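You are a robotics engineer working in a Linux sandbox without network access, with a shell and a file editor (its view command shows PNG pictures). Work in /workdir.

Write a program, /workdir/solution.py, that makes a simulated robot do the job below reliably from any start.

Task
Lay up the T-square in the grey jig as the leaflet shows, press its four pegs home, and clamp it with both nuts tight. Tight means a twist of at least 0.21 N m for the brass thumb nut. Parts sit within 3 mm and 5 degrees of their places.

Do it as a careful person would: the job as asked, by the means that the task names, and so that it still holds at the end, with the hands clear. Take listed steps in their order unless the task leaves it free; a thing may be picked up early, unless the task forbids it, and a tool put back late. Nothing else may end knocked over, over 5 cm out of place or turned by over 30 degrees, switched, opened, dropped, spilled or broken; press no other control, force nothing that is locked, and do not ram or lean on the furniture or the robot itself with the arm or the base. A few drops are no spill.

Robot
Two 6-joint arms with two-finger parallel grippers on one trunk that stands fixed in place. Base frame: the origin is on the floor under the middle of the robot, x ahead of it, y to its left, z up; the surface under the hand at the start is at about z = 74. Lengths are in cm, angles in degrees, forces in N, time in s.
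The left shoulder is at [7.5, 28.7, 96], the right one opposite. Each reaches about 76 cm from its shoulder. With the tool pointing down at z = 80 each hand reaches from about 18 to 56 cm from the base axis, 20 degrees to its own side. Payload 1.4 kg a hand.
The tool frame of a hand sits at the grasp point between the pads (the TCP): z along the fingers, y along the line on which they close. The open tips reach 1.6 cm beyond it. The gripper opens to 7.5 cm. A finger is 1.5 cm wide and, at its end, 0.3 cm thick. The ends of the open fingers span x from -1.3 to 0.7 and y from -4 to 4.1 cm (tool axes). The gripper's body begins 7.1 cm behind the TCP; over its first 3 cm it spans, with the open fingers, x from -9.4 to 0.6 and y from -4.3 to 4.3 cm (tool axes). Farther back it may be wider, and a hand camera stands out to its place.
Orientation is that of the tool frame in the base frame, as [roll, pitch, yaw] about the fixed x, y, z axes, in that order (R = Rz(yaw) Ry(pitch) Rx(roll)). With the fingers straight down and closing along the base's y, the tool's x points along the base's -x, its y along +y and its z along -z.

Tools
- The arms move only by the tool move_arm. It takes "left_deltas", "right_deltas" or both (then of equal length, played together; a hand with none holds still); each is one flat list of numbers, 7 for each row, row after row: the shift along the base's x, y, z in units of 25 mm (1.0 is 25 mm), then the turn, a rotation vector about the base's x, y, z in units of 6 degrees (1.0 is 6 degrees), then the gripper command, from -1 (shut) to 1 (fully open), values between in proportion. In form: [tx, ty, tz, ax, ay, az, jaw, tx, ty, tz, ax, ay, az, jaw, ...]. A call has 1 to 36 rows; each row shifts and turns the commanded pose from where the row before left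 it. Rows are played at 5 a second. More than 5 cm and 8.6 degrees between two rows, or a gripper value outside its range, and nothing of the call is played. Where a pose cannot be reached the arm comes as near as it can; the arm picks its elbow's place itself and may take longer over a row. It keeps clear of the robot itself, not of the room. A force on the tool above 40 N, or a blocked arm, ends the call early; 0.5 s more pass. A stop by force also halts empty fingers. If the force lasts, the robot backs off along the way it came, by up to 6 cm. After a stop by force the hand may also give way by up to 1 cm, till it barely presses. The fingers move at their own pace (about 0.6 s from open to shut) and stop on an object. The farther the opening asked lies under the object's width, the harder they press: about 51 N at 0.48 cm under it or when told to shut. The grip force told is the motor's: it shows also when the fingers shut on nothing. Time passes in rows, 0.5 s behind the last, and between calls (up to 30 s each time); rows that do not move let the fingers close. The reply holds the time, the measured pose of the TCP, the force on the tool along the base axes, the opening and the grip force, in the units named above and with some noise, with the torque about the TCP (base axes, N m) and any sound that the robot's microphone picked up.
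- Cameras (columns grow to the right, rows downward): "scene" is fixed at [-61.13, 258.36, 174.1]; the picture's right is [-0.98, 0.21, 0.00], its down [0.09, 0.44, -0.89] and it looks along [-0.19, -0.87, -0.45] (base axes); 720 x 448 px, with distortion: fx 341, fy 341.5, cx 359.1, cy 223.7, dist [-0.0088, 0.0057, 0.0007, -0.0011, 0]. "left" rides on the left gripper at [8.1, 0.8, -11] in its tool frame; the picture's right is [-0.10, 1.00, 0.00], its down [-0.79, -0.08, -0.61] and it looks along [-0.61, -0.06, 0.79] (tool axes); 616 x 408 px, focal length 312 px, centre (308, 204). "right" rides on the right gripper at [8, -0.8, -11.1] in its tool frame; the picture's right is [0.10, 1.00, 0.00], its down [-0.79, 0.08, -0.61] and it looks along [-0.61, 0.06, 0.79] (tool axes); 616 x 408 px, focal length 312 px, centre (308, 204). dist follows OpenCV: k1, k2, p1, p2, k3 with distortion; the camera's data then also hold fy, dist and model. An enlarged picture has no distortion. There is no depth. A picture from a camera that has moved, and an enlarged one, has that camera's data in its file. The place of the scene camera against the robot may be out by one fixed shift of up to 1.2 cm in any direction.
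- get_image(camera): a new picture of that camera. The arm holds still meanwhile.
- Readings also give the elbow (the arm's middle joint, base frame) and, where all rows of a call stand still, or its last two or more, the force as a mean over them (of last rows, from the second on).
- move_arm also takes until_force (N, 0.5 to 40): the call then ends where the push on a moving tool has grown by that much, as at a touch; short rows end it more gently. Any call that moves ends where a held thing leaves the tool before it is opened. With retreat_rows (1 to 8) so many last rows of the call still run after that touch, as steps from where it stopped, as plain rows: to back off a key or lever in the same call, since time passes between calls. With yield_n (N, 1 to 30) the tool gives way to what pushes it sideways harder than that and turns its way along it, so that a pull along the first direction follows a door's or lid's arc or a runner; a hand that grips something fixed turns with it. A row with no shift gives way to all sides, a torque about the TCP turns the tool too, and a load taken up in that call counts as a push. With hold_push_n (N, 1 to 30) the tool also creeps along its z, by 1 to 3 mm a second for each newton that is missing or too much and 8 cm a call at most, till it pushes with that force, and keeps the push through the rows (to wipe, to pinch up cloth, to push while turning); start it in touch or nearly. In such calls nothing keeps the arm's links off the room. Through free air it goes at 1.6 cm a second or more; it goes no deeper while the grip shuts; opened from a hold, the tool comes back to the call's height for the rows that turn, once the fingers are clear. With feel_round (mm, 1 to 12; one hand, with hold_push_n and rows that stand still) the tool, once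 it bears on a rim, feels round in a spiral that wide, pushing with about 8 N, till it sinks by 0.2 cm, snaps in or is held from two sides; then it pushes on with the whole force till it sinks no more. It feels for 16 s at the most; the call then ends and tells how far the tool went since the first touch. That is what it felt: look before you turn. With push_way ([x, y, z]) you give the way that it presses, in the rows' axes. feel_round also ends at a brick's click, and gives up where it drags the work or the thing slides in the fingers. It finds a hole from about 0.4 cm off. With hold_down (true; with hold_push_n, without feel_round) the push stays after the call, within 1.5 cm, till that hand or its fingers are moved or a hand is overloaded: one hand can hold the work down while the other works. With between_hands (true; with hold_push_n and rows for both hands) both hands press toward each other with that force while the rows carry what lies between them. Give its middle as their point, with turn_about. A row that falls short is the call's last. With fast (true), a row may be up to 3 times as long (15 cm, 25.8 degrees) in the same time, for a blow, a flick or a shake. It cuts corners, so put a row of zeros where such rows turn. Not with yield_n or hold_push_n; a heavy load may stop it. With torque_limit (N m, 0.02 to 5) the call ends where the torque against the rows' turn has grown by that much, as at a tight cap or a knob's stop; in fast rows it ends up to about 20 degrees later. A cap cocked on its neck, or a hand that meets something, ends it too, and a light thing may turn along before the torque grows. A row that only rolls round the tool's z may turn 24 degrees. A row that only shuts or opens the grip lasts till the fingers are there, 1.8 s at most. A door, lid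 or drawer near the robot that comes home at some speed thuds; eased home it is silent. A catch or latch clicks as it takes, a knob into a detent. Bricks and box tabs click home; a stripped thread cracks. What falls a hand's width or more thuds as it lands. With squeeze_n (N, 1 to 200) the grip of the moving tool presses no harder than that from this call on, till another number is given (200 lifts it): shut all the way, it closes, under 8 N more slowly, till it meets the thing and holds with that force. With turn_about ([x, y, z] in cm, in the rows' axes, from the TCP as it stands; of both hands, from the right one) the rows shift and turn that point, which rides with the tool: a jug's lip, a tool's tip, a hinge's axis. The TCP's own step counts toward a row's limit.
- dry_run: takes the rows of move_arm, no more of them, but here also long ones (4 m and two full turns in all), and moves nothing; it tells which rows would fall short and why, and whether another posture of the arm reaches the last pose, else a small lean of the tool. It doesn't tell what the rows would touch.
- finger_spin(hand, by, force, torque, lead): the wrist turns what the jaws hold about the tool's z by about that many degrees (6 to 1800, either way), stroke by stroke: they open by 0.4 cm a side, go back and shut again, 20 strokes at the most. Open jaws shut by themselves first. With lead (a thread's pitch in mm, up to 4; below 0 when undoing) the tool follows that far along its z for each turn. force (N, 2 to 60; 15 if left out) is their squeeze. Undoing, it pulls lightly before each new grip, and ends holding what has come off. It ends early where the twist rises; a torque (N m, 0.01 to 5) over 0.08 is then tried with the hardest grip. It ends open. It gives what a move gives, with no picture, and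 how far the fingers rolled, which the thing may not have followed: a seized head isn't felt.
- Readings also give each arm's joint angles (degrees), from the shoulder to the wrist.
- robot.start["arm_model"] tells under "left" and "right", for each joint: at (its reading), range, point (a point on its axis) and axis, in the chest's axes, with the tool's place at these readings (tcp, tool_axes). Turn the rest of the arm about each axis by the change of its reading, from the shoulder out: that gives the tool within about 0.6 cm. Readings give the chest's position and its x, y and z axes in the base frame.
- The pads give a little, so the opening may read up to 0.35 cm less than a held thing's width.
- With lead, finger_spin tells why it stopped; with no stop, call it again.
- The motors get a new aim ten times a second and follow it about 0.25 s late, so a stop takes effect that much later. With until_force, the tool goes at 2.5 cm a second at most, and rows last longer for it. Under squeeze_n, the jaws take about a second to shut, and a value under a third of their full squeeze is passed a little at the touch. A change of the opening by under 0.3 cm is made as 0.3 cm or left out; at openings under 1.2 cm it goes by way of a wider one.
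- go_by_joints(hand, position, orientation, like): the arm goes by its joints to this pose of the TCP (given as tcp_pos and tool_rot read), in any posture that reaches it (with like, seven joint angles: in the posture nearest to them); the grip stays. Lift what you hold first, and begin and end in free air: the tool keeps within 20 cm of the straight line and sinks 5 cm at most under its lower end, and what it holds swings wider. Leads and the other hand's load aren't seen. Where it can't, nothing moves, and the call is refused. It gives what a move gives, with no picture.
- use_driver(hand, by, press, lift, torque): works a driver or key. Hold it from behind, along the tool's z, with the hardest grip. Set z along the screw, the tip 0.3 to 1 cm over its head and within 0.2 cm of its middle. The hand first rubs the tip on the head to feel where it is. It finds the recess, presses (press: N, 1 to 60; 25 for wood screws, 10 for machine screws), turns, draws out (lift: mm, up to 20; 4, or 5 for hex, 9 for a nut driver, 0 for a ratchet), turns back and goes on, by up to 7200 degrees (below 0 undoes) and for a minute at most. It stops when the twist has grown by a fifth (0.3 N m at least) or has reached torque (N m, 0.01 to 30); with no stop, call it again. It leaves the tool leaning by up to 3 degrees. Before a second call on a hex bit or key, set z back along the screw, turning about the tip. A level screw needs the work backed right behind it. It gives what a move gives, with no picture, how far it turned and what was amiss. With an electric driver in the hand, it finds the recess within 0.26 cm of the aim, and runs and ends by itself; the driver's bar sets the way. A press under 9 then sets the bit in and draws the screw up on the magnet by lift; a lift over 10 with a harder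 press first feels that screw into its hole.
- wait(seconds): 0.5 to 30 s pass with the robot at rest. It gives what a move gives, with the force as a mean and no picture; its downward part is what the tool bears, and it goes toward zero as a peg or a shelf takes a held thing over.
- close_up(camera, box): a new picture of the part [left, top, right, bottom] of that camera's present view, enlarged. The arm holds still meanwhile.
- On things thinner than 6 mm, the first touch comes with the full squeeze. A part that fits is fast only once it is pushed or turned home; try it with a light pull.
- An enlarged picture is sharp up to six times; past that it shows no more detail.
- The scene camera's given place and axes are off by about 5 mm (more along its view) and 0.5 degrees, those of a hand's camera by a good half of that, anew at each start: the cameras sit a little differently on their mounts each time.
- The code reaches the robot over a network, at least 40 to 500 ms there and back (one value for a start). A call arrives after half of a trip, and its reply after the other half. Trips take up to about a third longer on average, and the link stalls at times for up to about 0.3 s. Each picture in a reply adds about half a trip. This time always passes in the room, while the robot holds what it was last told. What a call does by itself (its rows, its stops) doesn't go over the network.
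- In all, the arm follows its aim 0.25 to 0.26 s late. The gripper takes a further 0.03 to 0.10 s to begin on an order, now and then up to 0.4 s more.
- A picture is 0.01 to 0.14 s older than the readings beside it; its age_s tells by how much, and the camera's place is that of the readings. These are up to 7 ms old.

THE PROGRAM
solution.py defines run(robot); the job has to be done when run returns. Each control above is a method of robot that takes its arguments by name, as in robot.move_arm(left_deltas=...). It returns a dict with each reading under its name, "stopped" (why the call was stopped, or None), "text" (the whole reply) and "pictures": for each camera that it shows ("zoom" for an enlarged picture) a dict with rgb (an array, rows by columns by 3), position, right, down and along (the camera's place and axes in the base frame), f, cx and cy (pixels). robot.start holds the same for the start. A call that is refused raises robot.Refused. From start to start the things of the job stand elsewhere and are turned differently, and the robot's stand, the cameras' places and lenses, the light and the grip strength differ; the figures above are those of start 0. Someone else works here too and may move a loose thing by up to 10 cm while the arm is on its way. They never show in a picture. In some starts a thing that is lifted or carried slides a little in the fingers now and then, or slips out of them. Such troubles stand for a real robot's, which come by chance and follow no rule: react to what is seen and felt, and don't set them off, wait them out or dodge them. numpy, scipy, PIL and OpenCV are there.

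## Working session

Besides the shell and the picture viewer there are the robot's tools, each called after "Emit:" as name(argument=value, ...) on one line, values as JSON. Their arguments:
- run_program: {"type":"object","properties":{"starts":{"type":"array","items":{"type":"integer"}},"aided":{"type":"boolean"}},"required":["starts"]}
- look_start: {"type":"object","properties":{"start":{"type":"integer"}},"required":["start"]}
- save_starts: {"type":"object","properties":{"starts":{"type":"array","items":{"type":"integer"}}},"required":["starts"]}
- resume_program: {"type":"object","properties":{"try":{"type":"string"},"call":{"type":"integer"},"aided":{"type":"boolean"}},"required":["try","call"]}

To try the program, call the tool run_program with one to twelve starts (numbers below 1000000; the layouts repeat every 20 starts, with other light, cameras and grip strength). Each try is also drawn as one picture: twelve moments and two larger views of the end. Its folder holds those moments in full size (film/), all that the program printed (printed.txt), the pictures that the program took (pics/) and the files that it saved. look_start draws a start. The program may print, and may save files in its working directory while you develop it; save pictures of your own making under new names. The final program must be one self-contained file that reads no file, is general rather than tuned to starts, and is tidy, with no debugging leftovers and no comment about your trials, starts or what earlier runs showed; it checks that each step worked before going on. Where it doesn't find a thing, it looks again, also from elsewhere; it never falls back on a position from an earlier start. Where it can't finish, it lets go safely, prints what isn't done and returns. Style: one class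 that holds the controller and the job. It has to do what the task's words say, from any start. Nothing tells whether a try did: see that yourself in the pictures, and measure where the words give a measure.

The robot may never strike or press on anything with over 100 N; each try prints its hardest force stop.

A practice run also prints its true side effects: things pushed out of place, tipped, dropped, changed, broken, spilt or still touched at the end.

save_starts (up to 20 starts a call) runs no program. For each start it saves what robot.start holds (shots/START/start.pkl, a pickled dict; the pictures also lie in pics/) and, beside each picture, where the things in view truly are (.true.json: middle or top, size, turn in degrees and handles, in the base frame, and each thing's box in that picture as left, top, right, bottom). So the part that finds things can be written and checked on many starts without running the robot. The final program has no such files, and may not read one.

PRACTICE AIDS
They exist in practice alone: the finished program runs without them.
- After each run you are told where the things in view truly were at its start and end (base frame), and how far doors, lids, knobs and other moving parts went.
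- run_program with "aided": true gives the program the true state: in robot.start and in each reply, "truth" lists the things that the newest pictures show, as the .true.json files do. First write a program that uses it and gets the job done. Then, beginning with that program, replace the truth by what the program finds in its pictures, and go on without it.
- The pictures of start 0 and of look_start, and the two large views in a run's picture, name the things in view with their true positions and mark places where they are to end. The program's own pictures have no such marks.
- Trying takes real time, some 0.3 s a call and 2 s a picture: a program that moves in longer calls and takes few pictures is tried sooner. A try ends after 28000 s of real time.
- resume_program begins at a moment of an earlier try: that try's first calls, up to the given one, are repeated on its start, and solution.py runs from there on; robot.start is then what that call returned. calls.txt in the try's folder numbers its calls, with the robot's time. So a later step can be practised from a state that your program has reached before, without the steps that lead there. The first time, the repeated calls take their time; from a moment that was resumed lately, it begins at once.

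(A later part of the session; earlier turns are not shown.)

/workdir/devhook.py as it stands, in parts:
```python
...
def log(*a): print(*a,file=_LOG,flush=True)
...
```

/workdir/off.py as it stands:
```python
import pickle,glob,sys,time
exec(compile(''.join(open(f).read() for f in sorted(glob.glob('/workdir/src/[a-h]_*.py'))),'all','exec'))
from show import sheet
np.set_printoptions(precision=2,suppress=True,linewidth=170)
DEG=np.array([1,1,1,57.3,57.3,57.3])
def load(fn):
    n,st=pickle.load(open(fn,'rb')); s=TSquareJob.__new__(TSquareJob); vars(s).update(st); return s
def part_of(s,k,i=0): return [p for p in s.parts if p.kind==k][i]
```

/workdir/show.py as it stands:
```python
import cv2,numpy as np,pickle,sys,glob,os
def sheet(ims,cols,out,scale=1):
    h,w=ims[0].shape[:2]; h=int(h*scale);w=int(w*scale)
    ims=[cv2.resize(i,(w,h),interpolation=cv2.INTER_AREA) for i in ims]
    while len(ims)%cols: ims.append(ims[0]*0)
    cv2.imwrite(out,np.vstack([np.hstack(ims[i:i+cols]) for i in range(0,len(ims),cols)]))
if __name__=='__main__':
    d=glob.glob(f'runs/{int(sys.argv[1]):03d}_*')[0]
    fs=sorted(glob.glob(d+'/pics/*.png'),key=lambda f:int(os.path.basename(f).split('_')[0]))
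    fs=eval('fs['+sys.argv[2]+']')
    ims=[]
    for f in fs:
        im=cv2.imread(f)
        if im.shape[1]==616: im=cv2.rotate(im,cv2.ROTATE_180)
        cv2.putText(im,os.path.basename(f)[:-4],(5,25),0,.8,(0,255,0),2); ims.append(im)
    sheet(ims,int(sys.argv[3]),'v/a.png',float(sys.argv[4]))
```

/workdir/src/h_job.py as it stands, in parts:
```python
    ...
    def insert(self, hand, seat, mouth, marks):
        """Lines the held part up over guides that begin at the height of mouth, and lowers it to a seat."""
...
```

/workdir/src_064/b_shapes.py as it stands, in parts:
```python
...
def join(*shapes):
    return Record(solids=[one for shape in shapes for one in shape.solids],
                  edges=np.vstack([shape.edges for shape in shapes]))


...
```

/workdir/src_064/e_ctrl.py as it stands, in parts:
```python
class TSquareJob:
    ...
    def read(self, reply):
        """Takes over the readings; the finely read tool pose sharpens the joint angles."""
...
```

View /workdir/v/a.png

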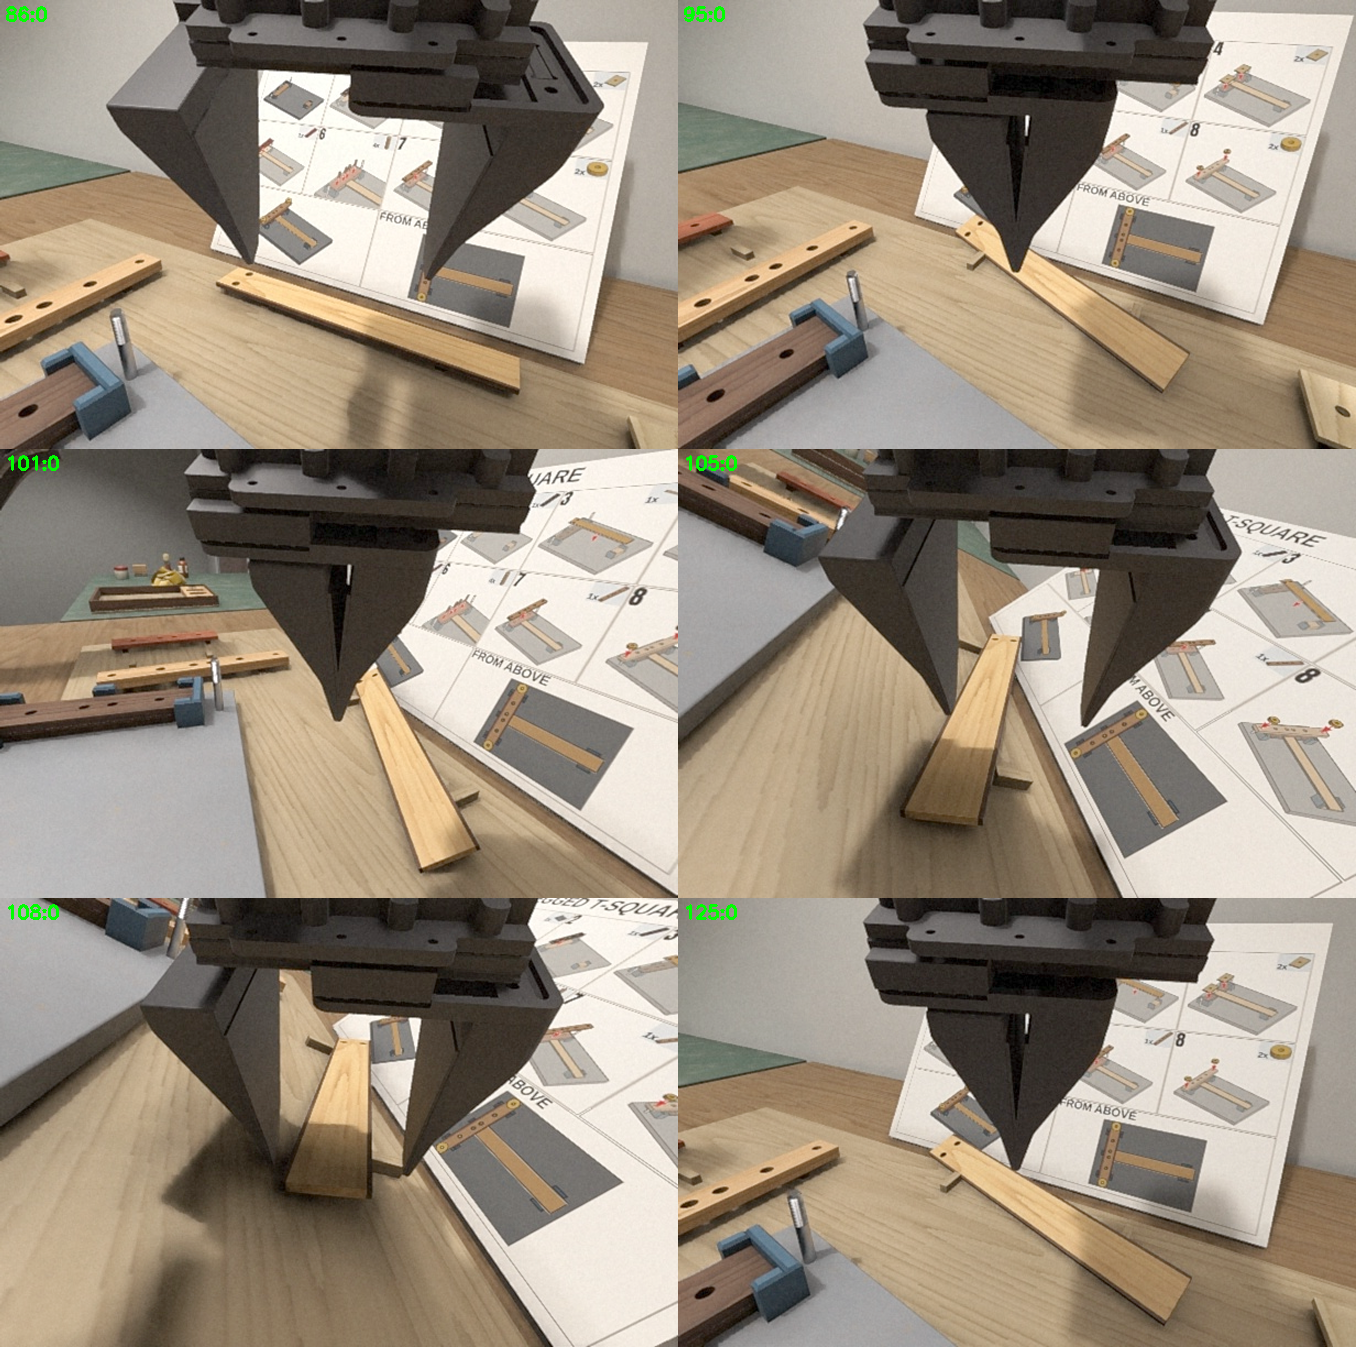

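```bash
cd /workdir; for d in runs/06[2-5]_*; do python - $d <<'P'
import sys,re
d=sys.argv[1]; L=open(d+'/log.txt').read().split('\n')
i=[k for k,l in enumerate(L) if 'lay the stem' in l and 'STEP' in l][0]; out=[]
for l in L[i+1:]:
    if 'STEP' in l or 'pick calls' in l: break
    if l.startswith('  seek'): out.append('S'+' '.join(l.split('->')[1].split()))
    elif l.startswith('    play'): out.append('p'+' '.join(l[l.index('['):l.index(']')+1].split()))
    elif l.startswith('  grip'): out.append('g'+l.split()[2])
    elif 'MISHAP' in l: out.append('!!')
ps=[k for k,o in enumerate(out) if o[0]=='p']
out=[o for k,o in enumerate(out) if o[0]!='p' or ps.index(k)%5 in (1,2)]
print(d[9:],' '.join(out)[:260])
P
done; sed -n 84,150p src/b_shapes.py
```

```text
start200 S[70.76 -6.77 76.01] 90.1 1.2 g-8.78 p[ 74.78 -17.86 75.14] p[ 64.41 -16.72 75.39] S[68.59 -5.49 75.81] 59.1 2.9 g0.93 g0.93
start201 S[70.99 -7.07 75.84] 90.4 1.1 g-8.84 p[ 75.06 -18.35 75.18] p[ 64.6 -16.95 75.33] S[68.46 -6.21 75.69] 58.9 2.9 g0.93 g0.93
start202 S[71.37 -9.88 76.05] 87.2 0.8 g-8.24 p[ 75.2 -21.35 75.28] p[ 64.74 -19.46 75.4 ] S[69.48 -8.53 76.07] 55.4 3.1 g0.93 g0.93
start203 S[71.26 -7.12 76.03] 89.0 0.5 g-8.68 p[ 75.02 -18.53 75.29] p[ 65.04 -16.91 75.35] S[68.88 -6.1 75.46] 59.3 2.8 g0.93 g0.93
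start204 S[70.98 -8.15 75.98] 88.5 0.8 g-8.02 p[ 75.41 -19.18 77. ] p[ 64.53 -17.97 75.32] S[68.64 -7.09 75.72] 57.9 2.8 g0.93 g0.93
start205 S[70.52 -8.08 76.02] 89.0 0.5 g-6.57 p[ 74.93 -19.06 75.18] p[ 64.15 -18.03 75.38] S[68.27 -6.93 75.79] 59.4 3.2 g0.93 g0.93
start206 S[69.98 -8.01 76.21] 88.4 0.6 g-4.63 p[ 73.68 -19.32 75.28] p[ 63.4 -17.74 75.43] S[69.19 -6.58 75.47] 53.2 0.9 g0.94 g0.94
start207 S[71.68 -8.94 75.89] 87.8 0.5 g-7.9 p[ 75.26 -20.37 75.08] p[ 65.23 -18.48 75.22] S[69.42 -7.47 75.69] 58.6 2.8 g0.93 g0.93
start208 S[71.8 -7.7 75.34] 87.6 0.7 g-6.73 p[ 75.39 -18.92 74.31] p[ 65. -17.12 75.21] S[68.59 -6.48 75.85] 60.2 2.8 g0.93 g0.93
start209 S[70.77 -8.56 76.08] 88.8 0.6 g-8.36 p[ 75.21 -19.71 76.64] p[ 64.43 -18.34 75.33] S[68.55 -7.5 75.95] 58.7 2.5 g0.93 g0.93
start210 S[70.59 -6.59 76.24] 89.4 0.6 g-7.94 p[ 74.16 -17.89 75.03] p[ 63.94 -16.45 75.42] S[67.81 -5.4 75.93] 60.4 2.7 g0.93 g0.93
start211 S[70.25 -6.26 75.86] 89.3 0.6 g-5.71 p[ 73.84 -17.56 75.26] p[ 64.38 -16.27 75.28] S[68.5 -5.3 75.62] 59.5 3.2 g0.93 g0.93
start212 S[72.67 -6.79 75.87] 91.1 1.4 g-9.0 p[ 76.53 -17.74 75.75] p[ 65.61 -16.48 75.29] S[69.95 -5.62 75.71] 57.5 2.9 g0.92 g0.92
start213 S[71.67 -3.8 76.08] 92.3 0.9 g-9.0 p[ 76.01 -14.71 76.71] p[ 64.73 -13.57 75.35] S[69.24 -2.22 75.78] 58.5 2.9 g0.92 g0.92
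start214 S[70.89 -7.39 75.99] 88.9 0.6 g-7.86 p[ 74.53 -18.62 75.21] p[ 64.59 -17.18 75.34] S[68.7 -6.57 75.79] 57.2 2.6 g0.93 g0.93
start215 S[71. -3.15 76.19] 92.2 0.3 g-9.0 p[ 64.62 -13.04 75.34] p[ 64.72 -13.07 75.36] S[68.49 -2.01 75.6 ] 59.9 3.0 g0.92 g0.92
start216 S[70.53 -7.73 76.22] 87.5 0.7 g-3.76 p[ 74.26 -19.24 75.29] p[ 64.01 -17.52 75.27] S[68.73 -6.61 76. ] 57.2 3.0 g0.93 g0.93
start217 S[70.76 -6.28 75.98] 90.2 2.2 g-9.0 p[ 74.84 -17.35 75.36] p[ 64.6 -16.24 75.31] S[68.58 -5.48 75.76] 58.1 2.5 g0.93 g0.93
start218 S[71.03 -6.01 75.87] 92.2 1.7 g-9.0 p[ 75.38 -17.12 74.87] p[ 64.36 -15.76 75.37] S[68.53 -5.04 75.66] 58.4 3.0 g0.93 g0.93
start219 S[70.58 -5.47 75.98] 91.1 0.7 g-8.21 p[ 74.8 -16.62 75.06] p[ 64.27 -15.32 75.36] S[68.4 -4.31 75.62] 59.2 3.0 g0.93 g0.93
start220 S[70.67 -6.65 75.95] 89.6 0.9 g-8.31 p[ 74.43 -17.68 75.18] p[ 64.53 -16.54 75.3 ] S[68.53 -5.57 75.67] 59.5 2.6 g0.93 g0.93
start221 S[70.98 -7.15 75.87] 90.7 1.6 g-9.0 p[ 75. -18.35 74.93] p[ 64.63 -17.1 75.33] S[68.62 -6.03 75.71] 59.5 3.0 g0.93 g0.93
start222 S[71.45 -9.69 76.24] 87.5 1.1 g-8.48 p[ 75.53 -21.28 75.77] p[ 64.36 -19.18 75.43] S[69.32 -8.32 75.98] 55.2 3.0 g0.93 g0.93
start223 S[71.34 -7.26 75.95] 89.3 0.6 g-9.0 p[ 75.28 -18.6 75.34] p[ 64.83 -16.99 75.3 ] S[68.76 -6.27 75.36] 58.9 2.6 g0.93 g0.93
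start224 S[70.99 -8.03 76.05] 88.7 0.7 g-7.82 p[ 74.8 -19.25 75.09] p[ 64.42 -17.93 75.31] S[68.84 -6.67 76.11] 58.3 2.9 g0.93 g0.93
start225 S[70.47 -7.85 75.96] 89.2 0.6 g-6.35 p[ 74.32 -18.93 75.2 ] p[ 64.33 -17.77 75.34] S[68.28 -6.75 75.87] 59.5 2.8 g0.93 g0.93
start226 S[70.2 -7.54 76.52] 88.0 0.1 g-5.1 p[ 74. -19.03 75.5 ] p[ 63.79 -17.17 75.99] S[68.73 -6.94 76.16] 61.6 2.8 g0.92 g0.92
start227 S[71.58 -9. 75.89] 88.2 1.0 g-8.1 p[ 75.25 -20.25 74.89] p[ 64.99 -18.61 75.27] S[69.29 -7.58 75.53] 58.2 3.2 g0.93 g0.93
start228 S[70.96 -7.61 76.09] 88.9 1.0 g-7.56 p[ 74.4 -18.77 74.84] p[ 64.25 -17.35 75.28] S[68.06 -6.64 75.92] 58.6 3.1 g0.93 g0.93
start229 S[70.9 -8.45 76.12] 88.7 0.7 g-7.75 p[ 74.69 -19.63 75.11] p[ 64.22 -18.22 75.37] S[68.51 -6.98 75.95] 58.5 2.7 g0.93 g0.93
start230 S[70.57 -6.66 76.14] 90.4 0.9 g-7.69 p[ 75.06 -17.9 76.88] p[ 64.04 -16.32 75.96] S[68.95 -6.18 75.94] 68.6 2.3 g0.32 p[ 69.06 -17.9 75.62] p[ 63.69 -16.06 75.39] S[67.38 -5.69 75.8 ] 58.4 2.1 g0.94 g0.94
start231 S[70.64 -6.15 75.97] 89.9 0.8 g-7.25 p[ 74.45 -17.39 74.99] p[ 64.2 -15.94 75.25] S[68.45 -4.79 75.62] 59.4 3.1 g0.93 g0.93
start232 S[72.52 -6.44 76.08] 88.5 0.6 g-9.0 p[ 65.54 -16.03 75.24] p[ 65.67 -16.06 75.25] S[70.11 -5.19 75.64] 57.4 2.8 g0.92 g0.92
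start233 S[71.58 -3.26 76.05] 92.8 0.9 g-9.0 p[ 75.88 -13.94 76.14] p[ 64.58 -12.85 75.3 ] S[72.03 -2.6 76.36] 70.0 26.2 g0.85 g0.85 !! S[72.48 -2.85 76.2 ] 71.2 23.7 g0.93 g0.93 !! S[72.3 -2.61 75.81] 72.4 25.4 g0.78 g0.78 !! !! !! !! !! !!
start234 S[70.85 -7.33 76.02] 88.8 0.7 g-7.74 p[ 74.56 -18.58 75.25] p[ 64.35 -17.1 75.31] S[68.61 -6.45 75.71] 57.0 2.8 g0.93 g0.93
start235 S[71.31 -2.9 76.19] 93.2 0.9 g-9.0 p[ 75.31 -13.67 75.93] p[ 64.25 -12.67 75.41] S[68.26 -1.75 75.82] 58.9 2.8 g0.93 g0.93
start236 S[70.73 -7.88 76.12] 88.3 0.6 g-6.59 p[ 73.91 -18.94 75.17] p[ 64.14 -17.7 75.33] S[68.83 -6.74 75.85] 57.9 3.3 g0.93 g0.93
start237 S[70.91 -6.2 75.79] 91.4 1.3 g-8.84 p[ 75.02 -17.13 74.9 ] p[ 64.41 -16.14 75.31] S[68.56 -5.1 75.56] 59.2 2.8 g0.93 g0.93
start238 S[70.7 -5.96 75.96] 90.7 0.4 g-7.75 p[ 74.84 -17.18 75.24] p[ 64.42 -15.78 75.43] S[68.33 -4.94 75.88] 57.6 1.6 g0.93 g0.93
start239 S[70.72 -5.66 75.93] 91.3 0.9 g-9.0 p[ 75.07 -16.79 75.32] p[ 64.31 -15.52 75.35] S[68.38 -4.37 75.74] 58.8 2.5 g0.93 g0.93
start240 S[70.73 -6.66 75.95] 89.6 0.8 g-6.91 p[ 74.58 -17.65 75.43] p[ 64.21 -16.54 75.31] S[68.47 -5.71 75.57] 58.4 3.3 g0.93 g0.93
start241 S[70.91 -7.01 75.8 ] 90.5 1.2 g-8.42 p[ 75.12 -18.22 75.17] p[ 64.69 -16.82 75.31] S[68.47 -6.35 75.62] 58.7 2.8 g0.93 g0.93
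start242 S[71.48 -9.96 76. ] 88.4 1.5 g-9.0 p[ 75.26 -21.37 75.16] p[ 64.57 -19.49 75.42] S[69.08 -8.83 75.97] 55.9 2.5 g0.93 g0.93
start243 S[71.33 -7.13 75.98] 89.1 0.7 g-9.0 p[ 74.99 -18.52 75.22] p[ 64.88 -16.89 75.28] S[68.67 -6.4 75.76] 58.0 2.7 g0.93 g0.93
    body = block((-length / 2, length / 2), (-width / 2, width / 2), (0, height), 0.3)
    return join(body, *[rim(x, y, height, r) for (x, y), r in zip(holes, np.resize(radius, len(holes)))])


# The jig's origin is under the middle of its plate; x runs along the head, y from tail to head.
PLATE, BED, FENCE, STACK = 1.8, 2.6, 4.4, 4.65
HEAD, TAIL, STUD, STUD_TOP = 11.5, -12.0, 9.8, 7.1
BORES = (-4.75, -1.05, 1.05, 4.75)
TABLE, BOARD, BATTEN = 74.0, 0.9, 0.9
PEG_HOME, NUT_START, NUT_HOME, PITCH = 2.85, 6.55, 5.85, 0.125
ON_END = shift(1.45, 0, 0.4) @ turn(Y, -90)     # a peg's frame within that of a fallen peg


def jig_shape():
    """The plate with its bed, stop, tail rest, fences and studs."""
    up = (PLATE, FENCE)
    parts = [block((-11.4, 11.4), (-16, 16), (0, PLATE), 0.8),
             block((-7.64, 7.64), (HEAD - 1.5, HEAD + 1.5), (PLATE, BED), 0.5),
             block((-0.9, 0.9), (HEAD + 1.94, HEAD + 2.74), up, 0.3, 0.15),
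             block((-1.9, 1.9), (TAIL - 1.5, TAIL + 1.5), (PLATE, 3.55), 0.4)]
    for a in (1, -1):
        parts += [block((a * 7.64, a * 8.44), (HEAD - 2.74, HEAD + 2.74), up, 0.3, 0.15),
                  block((a * 6.2, a * 7.64), (HEAD + 1.94, HEAD + 2.74), up, 0.3, 0.15),
                  block((a * 6.2, a * 7.64), (HEAD - 1.94, HEAD - 2.74), up, 0.3, 0.15),
                  block((a * 1.94, a * 2.74), (TAIL - 1.5, TAIL + 1.5), up, 0.3, 0.15),
                  rod(a * STUD, HEAD, (PLATE, STUD_TOP - 0.15), 0.39, 0.25),
                  rim(a * STUD, HEAD, STUD_TOP, 0.3, 10)]
    return join(*parts)


def make_part(kind):
    """A loose part: its shape, size, holes, and the turn after which it looks the same."""
    bores = [(x, 0) for x in BORES]
    size, holes, period = {
        "dark cheek": ((15.2, 3.8, 0.95), bores, 180), "red cheek": ((15.2, 3.8, 0.6), bores, 180),
        "stem": ((28, 3.8, 0.5), [(12.1, 1.05), (12.1, -1.05)], 360), "filler": ((5.7, 3.8, 0.5), [(0, 0)], 180),
        "bar": ((22.4, 3, 1.2), bores + [(-STUD, 0), (STUD, 0)], 180),
        "peg": ((0.8, 0.8, 2.9), [], 15), "fallen peg": ((2.9, 0.8, 0.8), [], 180),
        "nut": ((2.9, 2.9, 1.5), [(0, 0)], 30)}[kind]
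    if kind == "peg":
        shape = join(rod(0, 0, (0.25, 2.65), 0.403, 0.1), cone((0, 0.25), (0.28, 0.4)), cone((2.65, 2.9), (0.4, 0.28)))
        shape.edges = shape.edges[(shape.edges[:, 12] > 0) | (np.abs(shape.edges[:, 2] - 1.45) > 1.3)]
    elif kind == "fallen peg":
        shape = moved(make_part("peg").shape, ON_END)
    elif kind == "nut":
        head = [apply(turn(Z, 15), ring(0, 0, z, 1.5, 12)) for z in (0.5, 1.5)]
        shape = join(prism(head, 0.26, uprights=False), rim(0, 0, 1.5, 0.425), rod(0, 0, (0, 0.5), 0.8, 0.17))
    else:
        shape = strip(*size, holes, [0.555] * 4 + [0.46] * 2 if kind == "bar" else 0.415)
    if kind == "stem":
        shape = join(shape, *[line((-14, y, 0.5), (14, y, 0.5), Z, Z, 0.3) for y in (-1.65, 1.65)])
    return Record(kind=kind, shape=shape, size=size, holes=holes, period=period,
                  pose=None, seat=None, home=None, lost=False, turned=0.0)


def recast(peg, kind, where):
    """Makes a peg a standing or a fallen one, at this pose."""
    vars(peg).update(vars(make_part(kind)), pose=where)


def rest_shape(part):
    """The little block that a peg stands in, or the two battens that a strip lies on."""
    if part.kind == "peg":
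        return join(block((-0.95, 0.95), (-0.95, 0.95), (0, 1), 0.15), rim(0, 0, 1, 0.44))
    x = {"dark cheek": 5.0, "red cheek": 6.4, "bar": 7.5, "stem": 8.4, "filler": 1.75}[part.kind]
    y = part.size[1] / 2 - 0.6
    return join(*[block((a * x - 0.4, a * x + 0.4), (-y, y), (-BATTEN, 0), 0.4) for a in (1, -1)])
```

```bash
cd /workdir; for n in 062_start204 062_start209 063_start213 063_start215 064_start230 065_start232 065_start233 065_start235 063_start212 063_start222 062_start200 062_start208 064_start226; do echo $n; grep -m4 "^    play" runs/$n/log.txt | cut -c1-140; done; python - <<'P'
import pickle,sys
sys.path.insert(0,'.')
from off import *
s=pickle.load(open('shots/0/start.pkl','rb')) if os.path.exists('shots/0/start.pkl') else None
print(s['arm_model']['right']['range'])
P
cat runs/065_start233/pics/000_right.true.json 2>/dev/null | head -c 300; grep -l -i leaflet shots/*/pics/*.true.json | head -2
```

```text
062_start204
    play 85 [ 75.71 -19.23  77.7 ] [11.86 82.96 25.37 17.18 93.32 -1.19] [0.8 1.2 0.6]
    play 87 [ 75.41 -19.18  77.  ] [11.92 82.88 26.69 16.6  93.24 -1.27] [ 2.9  0.6 -1.1]
    play 88 [ 64.53 -17.97  75.32] [14.9  73.17 38.49 38.19 94.56  1.72] [5.1 1.4 1.1]
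    play 89 [ 64.49 -18.08  75.29] [14.84 72.89 39.09 37.88 94.68  1.7 ] [-2.  -0.4  0.2]
062_start209
    play 90 [ 75.35 -19.77  78.22] [ 9.98 79.79 30.62 15.13 89.29  1.58] [-3.9 -1.2  0.4]
    play 92 [ 75.21 -19.71  76.64] [10.02 81.38 30.7  13.9  89.2   1.57] [-1.8 -0.7  1.7]
    play 93 [ 64.43 -18.34  75.33] [12.99 72.14 40.72 36.6  90.32  4.48] [ 1.5 -0.5  2.4]
    play 94 [ 64.41 -18.46  75.33] [12.9  71.97 41.08 36.4  90.4   4.4 ] [-3.1 -1.8 -0.1]
063_start213
    play 90 [ 76.76 -14.61  78.94] [10.92 84.78 24.19 16.4  93.93  0.79] [ 1.1  0.6 -0.7]
    play 92 [ 76.01 -14.71  76.71] [10.95 85.31 26.71 15.31 93.8   0.7 ] [-1.8 -1.   0.7]
    play 93 [ 64.73 -13.57  75.35] [14.2  72.65 41.72 37.59 94.2   4.69] [4.9 0.9 0.6]
    play 94 [ 64.85 -13.62  75.34] [14.16 73.11 40.83 38.03 94.4   4.9 ] [0.1 0.4 0.3]
063_start215
    play 104 [ 75.55 -14.13  75.62] [11.23 87.69 23.39 17.29 95.08  3.11] [-1.   0.3  0. ]
    play 105 [ 64.62 -13.04  75.34] [14.24 74.63 37.51 40.38 94.78  7.53] [4.8 0.7 0.6]
    play 106 [ 64.72 -13.07  75.36] [14.21 74.97 36.79 40.71 94.88  7.52] [ 1.3  0.5 -0.2]
    play 107 [ 65.02 -13.08  78.57] [14.12 74.13 31.29 46.67 94.9   7.52] [ 1.3 -0.6 -1.3]
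064_start230
    play 156 [ 74.73 -18.06  76.04] [11.68 82.35 29.28 14.3  94.52  3.2 ] [-3.9 -0.4  1.5]
    play 158 [ 75.06 -17.9   76.88] [11.78 82.3  28.02 14.83 94.6   3.18] [ 3.4  1.3 -0.4]
    play 159 [ 64.04 -16.32  75.96] [15.06 71.7  39.9  36.91 95.1   6.79] [4.2 0.6 1.8]
    play 160 [ 64.05 -16.42  76.36] [15.02 71.3  39.8  37.39 95.28  6.72] [-4.1 -1.6  1.2]
065_start232
    play 97 [ 76.31 -17.74  76.03] [11.27 84.35 29.05 13.93 94.1   4.4 ] [-3.1  0.1  0.5]
    play 98 [ 65.54 -16.03  75.24] [14.72 73.93 38.61 39.21 95.4   8.49] [5.3 1.1 1.2]
    play 99 [ 65.67 -16.06  75.25] [14.69 74.39 37.69 39.6  95.5   8.47] [1.8 0.1 1.6]
    play 100 [ 65.48 -16.17  78.12] [14.64 71.92 36.02 43.9  95.52  8.41] [-0.3 -0.4 -0.5]
065_start233
    play 87 [ 76.6  -13.86  79.2 ] [11.24 84.07 25.1  16.11 94.4   0.71] [1.1 0.4 0.3]
    play 89 [ 75.88 -13.94  76.14] [11.3  87.86 22.39 17.62 94.3   0.6 ] [-1.8  0.   0.8]
    play 90 [ 64.58 -12.85  75.3 ] [14.49 72.7  41.71 37.6  94.39  5.2 ] [4.3 0.9 0. ]
    play 91 [ 64.69 -12.89  75.34] [14.46 73.19 40.63 38.23 94.54  5.19] [0.6 0.4 0.7]
065_start235
    play 169 [ 75.89 -13.61  78.17] [11.42 83.69 27.09 15.79 95.27  3.29] [-1.2 -1.1  0.5]
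    play 171 [ 75.31 -13.67  75.93] [11.49 85.61 27.01 15.71 95.27  3.31] [-1.7  0.2  1.8]
    play 172 [ 64.25 -12.67  75.41] [14.38 73.88 38.77 40.18 94.6   7.89] [ 5.2  0.9 -0.3]
    play 173 [ 64.35 -12.74  75.4 ] [14.32 74.31 37.92 40.62 94.68  7.87] [1.3 0.  0. ]
063_start212
    play 106 [ 77.6  -17.62  79.09] [11.29 83.9  25.6  14.4  94.11  4.5 ] [0.6 0.  2.1]
    play 108 [ 76.53 -17.74  75.75] [11.33 85.51 27.7  13.69 94.01  4.43] [-1.  -0.3 -0.6]
    play 109 [ 65.61 -16.48  75.29] [14.39 73.37 39.82 38.34 95.21  8.08] [2.7 0.3 1.2]
    play 110 [ 65.66 -16.56  75.3 ] [14.35 73.33 39.9  38.2  95.38  8.11] [3.4 1.4 1.2]
063_start222
    play 91 [ 75.42 -21.35  78.2 ] [ 9.25 79.16 31.76 15.66 88.58  6.9 ] [-4.8 -0.8  0.5]
    play 93 [ 75.53 -21.28  75.77] [ 9.31 82.92 29.51 14.41 88.66  6.97] [-4.1 -0.7 -0.2]
    play 94 [ 64.36 -19.18  75.43] [12.91 71.19 42.39 36.8  90.4   9.73] [4.6 0.1 1.6]
    play 95 [ 64.31 -19.3   75.36] [12.81 71.1  42.69 36.69 90.38  9.7 ] [-0.8 -0.8  1. ]
062_start200
    play 99 [ 75.34 -17.89  77.85] [11.37 80.97 29.89 15.6  93.68  0.1 ] [-5.2 -0.8  1.5]
    play 101 [ 74.78 -17.86  75.14] [11.47 83.79 29.11 15.31 93.62  0.1 ] [0.4 0.2 0.2]
    play 102 [ 64.41 -16.72  75.39] [14.28 72.48 40.39 37.49 94.31  3.52] [5.4 1.5 0.5]
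    play 103 [ 64.39 -16.8   75.35] [14.23 72.41 40.61 37.41 94.39  3.51] [-1.3 -0.4 -0.1]
062_start208
    play 97 [ 75.61 -18.98  76.64] [10.11 81.45 30.82 11.49 89.42 -0.81] [-3.3 -0.5  0.7]
    play 99 [ 75.39 -18.92  74.31] [10.16 84.21 30.09 10.06 89.31 -0.89] [1.7 0.6 1.3]
    play 100 [ 65.   -17.12  75.21] [13.56 72.83 39.39 35.07 90.89  3.03] [3.8 0.4 1.9]
    play 101 [ 65.18 -17.16  75.93] [13.52 72.22 39.12 35.51 90.99  3.01] [-4.1 -1.3  0.9]
064_start226
    play 106 [ 74.68 -18.94  78.55] [11.26 79.14 29.41 15.69 91.92  1.71] [-1.  -0.1  0.7]
    play 108 [ 74.   -19.03  75.5 ] [11.27 82.1  28.89 15.5  91.9   1.78] [2.7 0.3 0.6]
    play 109 [ 63.79 -17.17  75.99] [14.73 70.93 40.72 35.51 93.08  5.36] [5.4 0.5 2.2]
    play 110 [ 63.64 -17.32  76.  ] [14.65 70.63 41.21 35.59 93.2   5.28] [0.1 0.2 0.2]Traceback (most recent call last):
  File "<stdin>", line 4, in <module>
NameError: name 'os' is not defined. Did you forget to import 'os'?
```

```bash
cd /workdir; sed -n 1,45p runs/065_start235/log.txt | cut -c1-200; grep -h "search filler" runs/06[2-5]_*/log.txt | grep "), (" | sed 's/.*\[(\([0-9.]*\),.*), (\([0-9.]*\),.*/\1 \2/' | sort -k2 | head -12
```

```text
== checkpoint 00 call 4 t 0.0
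## STEP 0 find the jig and the parts cpu 1 real 04:01:28 rss 131
   search bar [(0.75, [56.2, 18.9, 75.8], 3)]
   search dark cheek [(0.95, [52.2, 34.3, 75.8], 4), (0.82, [52.8, 26.5, 75.8], 4)]
   search stem [(0.64, [70.6, -3.3, 75.8], 92)]
   search filler [(0.79, [68.2, -26.0, 75.8], 0), (0.58, [50.1, -27.2, 75.8], 101)]
!! MISHAP 26 RuntimeError('a filler was not found') ['find_things']
   search bar [(0.85, [55.9, 19.2, 75.8], 3)]
   search dark cheek [(1.08, [51.9, 34.5, 75.8], 4), (0.9, [52.6, 26.7, 75.8], 4)]
   search stem [(0.64, [70.5, -2.9, 75.8], 93)]
   search filler [(0.66, [68.2, -25.7, 75.8], 0), (0.58, [50.2, -26.9, 75.8], 95)]
!! MISHAP 50 RuntimeError('a filler was not found') ['find_things']
!! MISHAP 60 RuntimeError('the left hand cannot get to [43.  -5.5 88. ]') ['find_things', 'survey', 'travel', 'trace']
   search bar [(0.78, [56.1, 19.0, 75.8], 3)]
   search dark cheek [(0.96, [52.0, 34.3, 75.8], 4), (0.83, [52.6, 26.5, 75.8], 4)]
   search stem [(0.63, [70.5, -3.2, 75.8], 92)]
   search filler [(0.78, [68.2, -25.8, 75.8], 0), (0.71, [68.5, -33.8, 75.8], 5)]
   search nut [(0.97, [50.7, -34.8, 74.9], 0), (0.87, [50.1, -26.7, 74.9], 0)]
   search pegs [(1.49, [58.8, -29.4, 74.9]), (1.44, [59.0, -33.8, 74.9]), (1.44, [58.6, -24.8, 74.9]), (1.32, [59.4, -38.2, 74.9])]
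== checkpoint 01 call 84 t 163.8
## STEP 1 draw the jig within reach cpu 43 real 04:04:54 rss 197
   see [87] l jig 0.63/7 [-0.04  0.02  0.02  0.06 -0.05  0.  ]
   see [91] r jig 0.68/7 [ 0.35  0.02  0.23  0.24  0.46 -0.14]
   see [99] l jig 0.65/7 [ 0.04 -0.22 -0.09 -0.44 -0.34 -0.41]
  slide_jig calls 84-99 33s
  jig [45.2  -4.12 75.07] -6.6 goal [45.22 -3.88 74.9 ] -6.2
== checkpoint 02 call 99 t 196.4
## STEP 2 lay the dark cheek cpu 45 real 04:05:33 rss 197
  grip dark cheek 0.98 left [-3.5   0.    0.15] 10 at [52.65 26.55 75.8 ] 4
   see [105] l dark cheek 0.77/7 [-0.13  0.12 -0.14  0.02  0.16 -0.94]
   see [108] l dark cheek 0.77/7 [-0.04 -0.08 -0.01  0.08 -0.   -0.06]
  pick calls 101-113 18s
   see [115] l dark cheek 0.77/7 [-0.06 -0.02 -0.11 -0.26  0.04 -0.5 ]
   see [120] l jig 0.75/7 [ 0.07  0.23 -0.15  0.14  0.03  0.34]
   see [120] l dark cheek 0.84/7 [-0.01  0.    0.01 -0.41 -0.05  0.02]
   see [130] l jig 0.71/7 [-0.05 -0.16  0.11 -0.08 -0.05 -0.17]
   see [130] l dark cheek 0.85/7 [ 0.01 -0.   -0.02 -0.03  0.09  0.04]
   see [135] l jig 0.71/7 [ 0.11  0.03 -0.04 -0.09  0.01 -0.01]
   see [135] l dark cheek 0.86/7 [-0.    0.    0.   -0.05 -0.    0.01]
   see [140] l jig 0.75/7 [-0.08 -0.01  0.03  0.09 -0.02  0.02]
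   see [140] l dark cheek 0.86/7 [-0.    0.    0.01 -0.09 -0.02  0.02]
   see [149] l jig 0.73/7 [-0.05 -0.07  0.    0.01  0.02 -0.1 ]
   see [149] l dark cheek 0.86/7 [-0.   -0.    0.    0.03  0.01  0.02]
  line_up calls 115-149 44s 1.282345803744816
   see [153] l jig 0.69/7 [-0.06  0.04 -0.13  0.13  0.03  0.04]
0.66 0.58
0.79 0.58
0.76 0.66
0.86 0.67
0.85 0.68
0.79 0.69
0.78 0.7
0.78 0.71
0.78 0.71
0.83 0.72
0.75 0.74
0.79 0.74
```

```bash
cd /workdir; awk '/STEP 8 /,/STEP 13 /' runs/065_start236/log.txt | grep -v "^   see.*jig" | cut -c1-170 | head -150
```

```text
## STEP 8 set peg 1 in cpu 69 real 04:13:44 rss 328
  grip peg 0.88 right [-0.25  0.    2.  ] 26 at [ 56.6 -29.   74.9] 0
   see [329] r peg 0.74/7 [ 0.09  0.18  0.03 -0.17 -0.03 -0.02]
   see [332] r peg 0.77/7 [-0.05  0.04 -0.12  0.05 -0.01 -0.  ]
  pick calls 325-335 13s
   see [337] r peg 0.79/7 [-0.19  0.   -0.08 -0.    0.17 -0.  ]
   see [343, 341] l peg 0.84/7 [ 0.05  0.01 -0.08 -0.   -0.41 -0.  ]
   see [349, 347] l peg 0.83/7 [ 0.    0.   -0.01 -0.04  0.07  0.02]
   see [358, 356] l peg 0.83/7 [-0.01 -0.    0.01  0.01 -0.   -0.  ]
  line_up calls 337-358 25s 1.0284744872132312
  off_seat peg [0.03 1.17] [-0.02 -0.01  1.17 -0.57 -0.08 -0.11]
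  IN peg [ 4.71 11.49  2.85] 45.0 
  drive calls 362-372 16s
== checkpoint 09 call 372 t 556.5
## STEP 9 press peg 1 home cpu 80 real 04:16:09 rss 328
   see [374] r peg 0.78/7 [ 0.   -0.01  0.16 -0.01 -0.01 -0.57]
  height peg 0.16 2.85 
  grip peg 0.72 left [-0.25  0.    2.  ] 22 at [52.06  2.96 78.4 ] -25
   [snd] 387 ['heard: snap']
!! MISHAP 389 RuntimeError('injected') ['check_peg', '_drive', 'g', 'drive', 'release', 'relax', 'play']
   see [395] l peg 0.65/7 [ 0.01  0.01  0.13 -0.03  0.03  0.26]
  height peg 0.13 2.85 snap
== checkpoint 10 call 395 t 589.8
## STEP 10 set peg 2 in cpu 86 real 04:17:11 rss 328
  grip peg 0.91 right [-0.25  0.    2.  ] 22 at [ 56.6 -33.6  74.9] 0
   see [401] r peg 0.66/7 [-0.04  0.05  0.01 -0.05 -0.03  0.03]
   see [404] r peg 0.79/7 [ 0.05  0.24 -0.07 -0.05 -0.01 -0.02]
  pick calls 397-409 16s
   see [411] r peg 0.78/7 [-0.08  0.01 -0.02 -0.    0.37 -0.  ]
   see [417, 415] l peg 0.80/7 [ 0.06 -0.   -0.11  0.04 -0.46 -0.02]
   see [425, 423] l peg 0.82/7 [-0.01 -0.    0.03  0.04 -0.06 -0.02]
   see [431, 429] l peg 0.81/7 [ 0.01  0.   -0.01  0.01 -0.   -0.  ]
  line_up calls 411-431 24s 1.0718549095437717
  off_seat peg [0.06 1.32] [-0.05 -0.03  1.32 -0.06  0.9   0.32]
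  IN peg [ 1.01 11.49  2.85] 45.0 
  drive calls 435-445 15s
== checkpoint 11 call 445 t 662.7
## STEP 11 press peg 2 home cpu 97 real 04:21:05 rss 328
   see [447] r peg 0.51/7 [ 0.   -0.09  1.    0.65  0.03 -1.11]
  height peg 1.0 2.85 
  grip peg 0.97 left [-0.25  0.    2.  ] 14 at [48.46  3.52 79.25] -26
  drive calls 461-471 14s
   see [473] l peg 0.66/7 [-0.02 -0.01  1.43  0.27 -0.5   0.87]
  height peg 1.43 2.85 
  grip peg 0.97 left [-0.25  0.    2.  ] 14 at [48.06  3.49 79.36] -25
  drive calls 482-492 15s
   see [494] l peg 0.47/7 [-0.03 -0.01  1.46  0.25 -0.47 -0.14]
   see [498] l peg 0.60/7 [-0.01 -0.01  1.5   0.23 -0.59  0.39]
  height peg 1.5 2.85 
  grip peg 0.97 left [-0.25  0.    2.  ] 14 at [48.21  3.77 79.3 ] -25
  drive calls 507-517 15s
!! MISHAP 517 RuntimeError('the peg does not go home') ['check_peg']
   see [522] l peg 0.43/7 [-0.03 -0.02  1.56  0.21 -0.39 -0.24]
   see [526] l peg 0.49/7 [-0.01 -0.    1.48  0.22 -0.57  0.14]
   see [530] l peg 0.69/7 [ 0.04 -0.02  1.42 -0.08 -0.36  3.32]
  height peg 1.42 2.85 
  grip peg 0.97 left [-0.25  0.    2.  ] 14 at [48.21  3.91 79.16] -25
  drive calls 537-547 16s
   see [549] l peg 0.41/7 [-0.03 -0.02  1.37  0.18 -0.36 -0.44]
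   see [553] l peg 0.51/7 [-0.03 -0.01  1.39  0.18 -0.45 -0.03]
  height peg 1.39 2.85 
  grip peg 0.97 left [-0.25  0.    2.  ] 14 at [48.12  3.5  79.19] -25
  drive calls 564-574 15s
   see [576] l peg 0.42/7 [-0.03 -0.02  1.38  0.2  -0.39 -0.25]
   see [580] l peg 0.50/7 [-0.02 -0.01  1.4   0.19 -0.49  0.3 ]
  height peg 1.4 2.85 
  grip peg 0.97 left [-0.25  0.    2.  ] 14 at [48.22  3.71 79.2 ] -25
  drive calls 596-606 16s
!! MISHAP 606 RuntimeError('the peg does not go home') ['check_peg']
   see [611] l peg 0.42/7 [-0.03 -0.02  1.46  0.2  -0.4  -0.16]
   see [615] l peg 0.50/7 [-0.01 -0.01  1.41  0.2  -0.51  0.07]
  height peg 1.41 2.85 
  grip peg 0.95 left [-0.25  0.    2.  ] 18 at [48.27  3.76 79.16] -25
  drive calls 623-633 14s
   see [635] l peg 0.41/7 [-0.02 -0.01  1.36  0.18 -0.36 -0.04]
   see [639] l peg 0.50/7 [-0.01 -0.01  1.41  0.18 -0.46  0.33]
   see [643] l peg 0.66/7 [ 0.03 -0.01  1.39 -0.11 -0.36  6.06]
  height peg 1.39 2.85 
  grip peg 0.95 left [-0.25  0.    2.  ] 18 at [48.21  3.87 79.08] -25
  drive calls 655-665 16s
   see [667] l peg 0.38/7 [-0.04 -0.02  1.31  0.18 -0.35 -0.57]
   see [671] l peg 0.48/7 [-0.04 -0.02  1.35  0.2  -0.52 -0.2 ]
   see [675] l peg 0.62/7 [-0.   -0.    1.37 -0.14 -0.57  1.85]
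  height peg 1.37 2.85 
  grip peg 0.95 left [-0.25  0.    2.  ] 18 at [48.19  3.87 79.16] -25
  drive calls 685-695 14s
!! MISHAP 695 RuntimeError('the peg does not go home') ['check_peg']
   see [700] l peg 0.61/7 [-0.01 -0.01  1.4   0.19 -0.38  0.6 ]
  height peg 1.4 2.85 
  grip peg 0.97 left [-0.25  0.    2.  ] 14 at [48.16  3.58 79.31] -25
  drive calls 714-724 15s
   see [726] l peg 0.39/7 [-0.03 -0.02  1.39  0.17 -0.33 -0.3 ]
   see [730] l peg 0.47/7 [-0.02 -0.01  1.42  0.19 -0.49  0.08]
   see [734] l peg 0.63/7 [ 0.03 -0.01  1.4  -0.11 -0.4   4.41]
  height peg 1.4 2.85 
  grip peg 0.97 left [-0.25  0.    2.  ] 14 at [48.26  3.85 79.17] -25
  drive calls 742-752 15s
   see [754] l peg 0.40/7 [-0.03 -0.02  1.34  0.16 -0.33 -0.15]
   see [758] l peg 0.49/7 [-0.03 -0.01  1.38  0.18 -0.48 -0.02]
   see [762] l peg 0.64/7 [ 0.02 -0.01  1.39 -0.12 -0.52  2.41]
  height peg 1.39 2.85 
  grip peg 0.97 left [-0.25  0.    2.  ] 14 at [48.22  3.86 79.17] -25
  drive calls 773-783 14s
!! MISHAP 783 RuntimeError('the peg does not go home') ['check_peg']
   see [788] l peg 0.70/7 [ 0.01 -0.    1.56  0.15 -0.28  1.91]
  height peg 1.56 2.85 
  grip peg 0.96 left [-0.25  0.    2.  ] 2 at [48.07  3.63 79.37] -130
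  drive calls 802-812 15s
   see [814] l peg 0.77/7 [ 0.   -0.06  1.7   0.31  0.01  1.38]
  height peg 1.7 2.85 
  grip peg 0.95 left [-0.25  0.    2.  ] 18 at [48.25  3.6  79.62] -25
  drive calls 827-837 15s
   see [839] l peg 0.71/7 [ 0.03  0.01  1.07 -0.11  0.25 -0.38]
  height peg 1.07 2.85 
  grip peg 0.98 left [-0.25  0.    2.  ] 2 at [48.15  3.54 78.97] -130
   [snd] 854 ['heard: snap']
  drive calls 850-857 10s
!! MISHAP 857 RuntimeError('the peg does not go home') ['check_peg']
   see [862] l peg 0.71/7 [ 0.01 -0.01 -0.22  0.07  0.06 -0.04]
  height peg -0.22 2.85 snap
== checkpoint 12 call 862 t 1300.7
## STEP 12 set peg 3 in cpu 186 real 04:43:21 rss 328
  grip peg 0.93 right [-0.25  0.    2.  ] 22 at [ 56.4 -37.8  74.9] -15
   see [868] r peg 0.67/7 [ 0.05 -0.35  0.06 -0.16 -0.02 -0.01]
   see [871] r peg 0.81/7 [-0.01  0.03 -0.05 -0.1  -0.02 -0.01]
  pick calls 864-879 22s
   see [881] r peg 0.71/7 [-0.15  0.02  0.06 -0.1   0.28  0.03]
   see [887, 885] l peg 0.82/7 [ 0.06 -0.02 -0.08 -0.03 -0.69  0.02]
   see [897, 895] l peg 0.81/7 [ 0.   -0.   -0.01 -0.02 -0.07  0.01]
   see [911, 909] l peg 0.82/7 [-0.   -0.    0.   -0.04 -0.09  0.02]
  line_up calls 881-911 44s 1.1322116957786976
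  off_seat peg [0.08 1.31] [-0.07 -0.04  1.31 -0.3   1.45  0.67]
  IN peg [-1.09 11.5   2.85] 30.0 
   [snd] 918 ['heard: snap']
  drive calls 915-921 8s
== checkpoint 13 call 921 t 1393.7
## STEP 13 press peg 3 home cpu 197 real 04:46:54 rss 328
```

```bash
cd /workdir; python vs.py 065_start236 431:1,429:1,434:1,447:1,473:1,498:1,530:1,788:1,814:1,839:1,862:1,895:1 3 0.72 raw; awk '/STEP 4 /,/STEP 8 /' runs/065_start236/log.txt | grep "IN\|off_seat" | cut -c1-170; awk '/STEP 10 /,/STEP 12 /' runs/065_start236/log.txt | grep "see.*jig" | head -14
```

```text
  IN stem [-0.02 -0.6   3.55] 89.97 [-0.01 11.4   3.55]
  IN stem [-0.02 -0.56  3.55] 89.66 [ 0.05 11.43  3.55]
  IN stem [ 0.   -0.6   3.55] 90.0 [ 0.   11.4   3.55]
  IN stem [-0.26 -0.74  3.55] 90.99 [-0.47 11.26  3.55]
  off_seat filler [0.06 0.26] [-0.05 -0.02  0.26 -0.65  0.09  0.12]
  off_seat filler [ 0.04 -0.01] [-0.03 -0.01 -0.02 -0.    0.02 -0.22]
  IN filler [ 4.72 11.49  3.55] -0.22 
  IN stem [ 0.   -0.6   3.55] 90.0 [ 0.   11.4   3.55]
  IN stem [ 0.05 -0.77  3.55] 89.9 [ 0.07 11.23  3.55]
  off_seat filler [0.08 0.29] [ 0.06 -0.    0.27 -0.45 -0.41 -0.74]
  off_seat filler [ 0.05 -0.01] [ 0.04  0.   -0.01 -0.    0.   -0.57]
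  IN filler [-4.77 11.5   3.55] -0.57 
  off_seat red cheek [0.07 0.21] [-0.07 -0.    0.21  0.18  0.   -0.15]
  off_seat red cheek [0.04 0.03] [-0.04 -0.    0.03 -0.   -0.   -0.13]
  IN red cheek [-0.04 11.5   4.05] -0.13 
   see [415] r jig 0.71/7 [ 0.14 -0.04  0.21  0.1   0.47 -0.37]
   see [417] l jig 0.70/7 [-0.16  0.46 -0.48  0.04  0.18  0.46]
   see [423] r jig 0.73/7 [ 0.    0.09 -0.06  0.6  -0.23 -0.24]
   see [425] l jig 0.71/7 [-0.16  0.37 -0.43 -0.55  0.41  0.66]
   see [429] r jig 0.73/7 [ 0.01  0.05  0.03  0.05 -0.07  0.02]
   see [431] l jig 0.71/7 [-0.15  0.33 -0.46 -0.6   0.5   0.66]
   see [434] r jig 0.74/7 [-0.05 -0.02 -0.17  0.28 -0.19 -0.21]
   see [447] r jig 0.73/7 [ 0.12  0.01  0.22 -0.11 -0.25 -0.09]
   see [453] l jig 0.73/7 [-0.34 -0.11 -0.33 -0.79  0.71  0.76]
   see [473] l jig 0.76/7 [ 0.02 -0.02  0.13 -0.27 -0.14 -0.01]
   see [477] l jig 0.76/7 [ 0.07  0.22 -0.02 -0.11  0.07  0.24]
   see [494] l jig 0.73/7 [-0.02 -0.19 -0.02  0.07 -0.1  -0.32]
   see [498] l jig 0.69/7 [ 0.05  0.27 -0.11  0.14  0.05  0.19]
   see [502] l jig 0.74/7 [-0.02 -0.01 -0.04 -0.03 -0.15  0.26]
```

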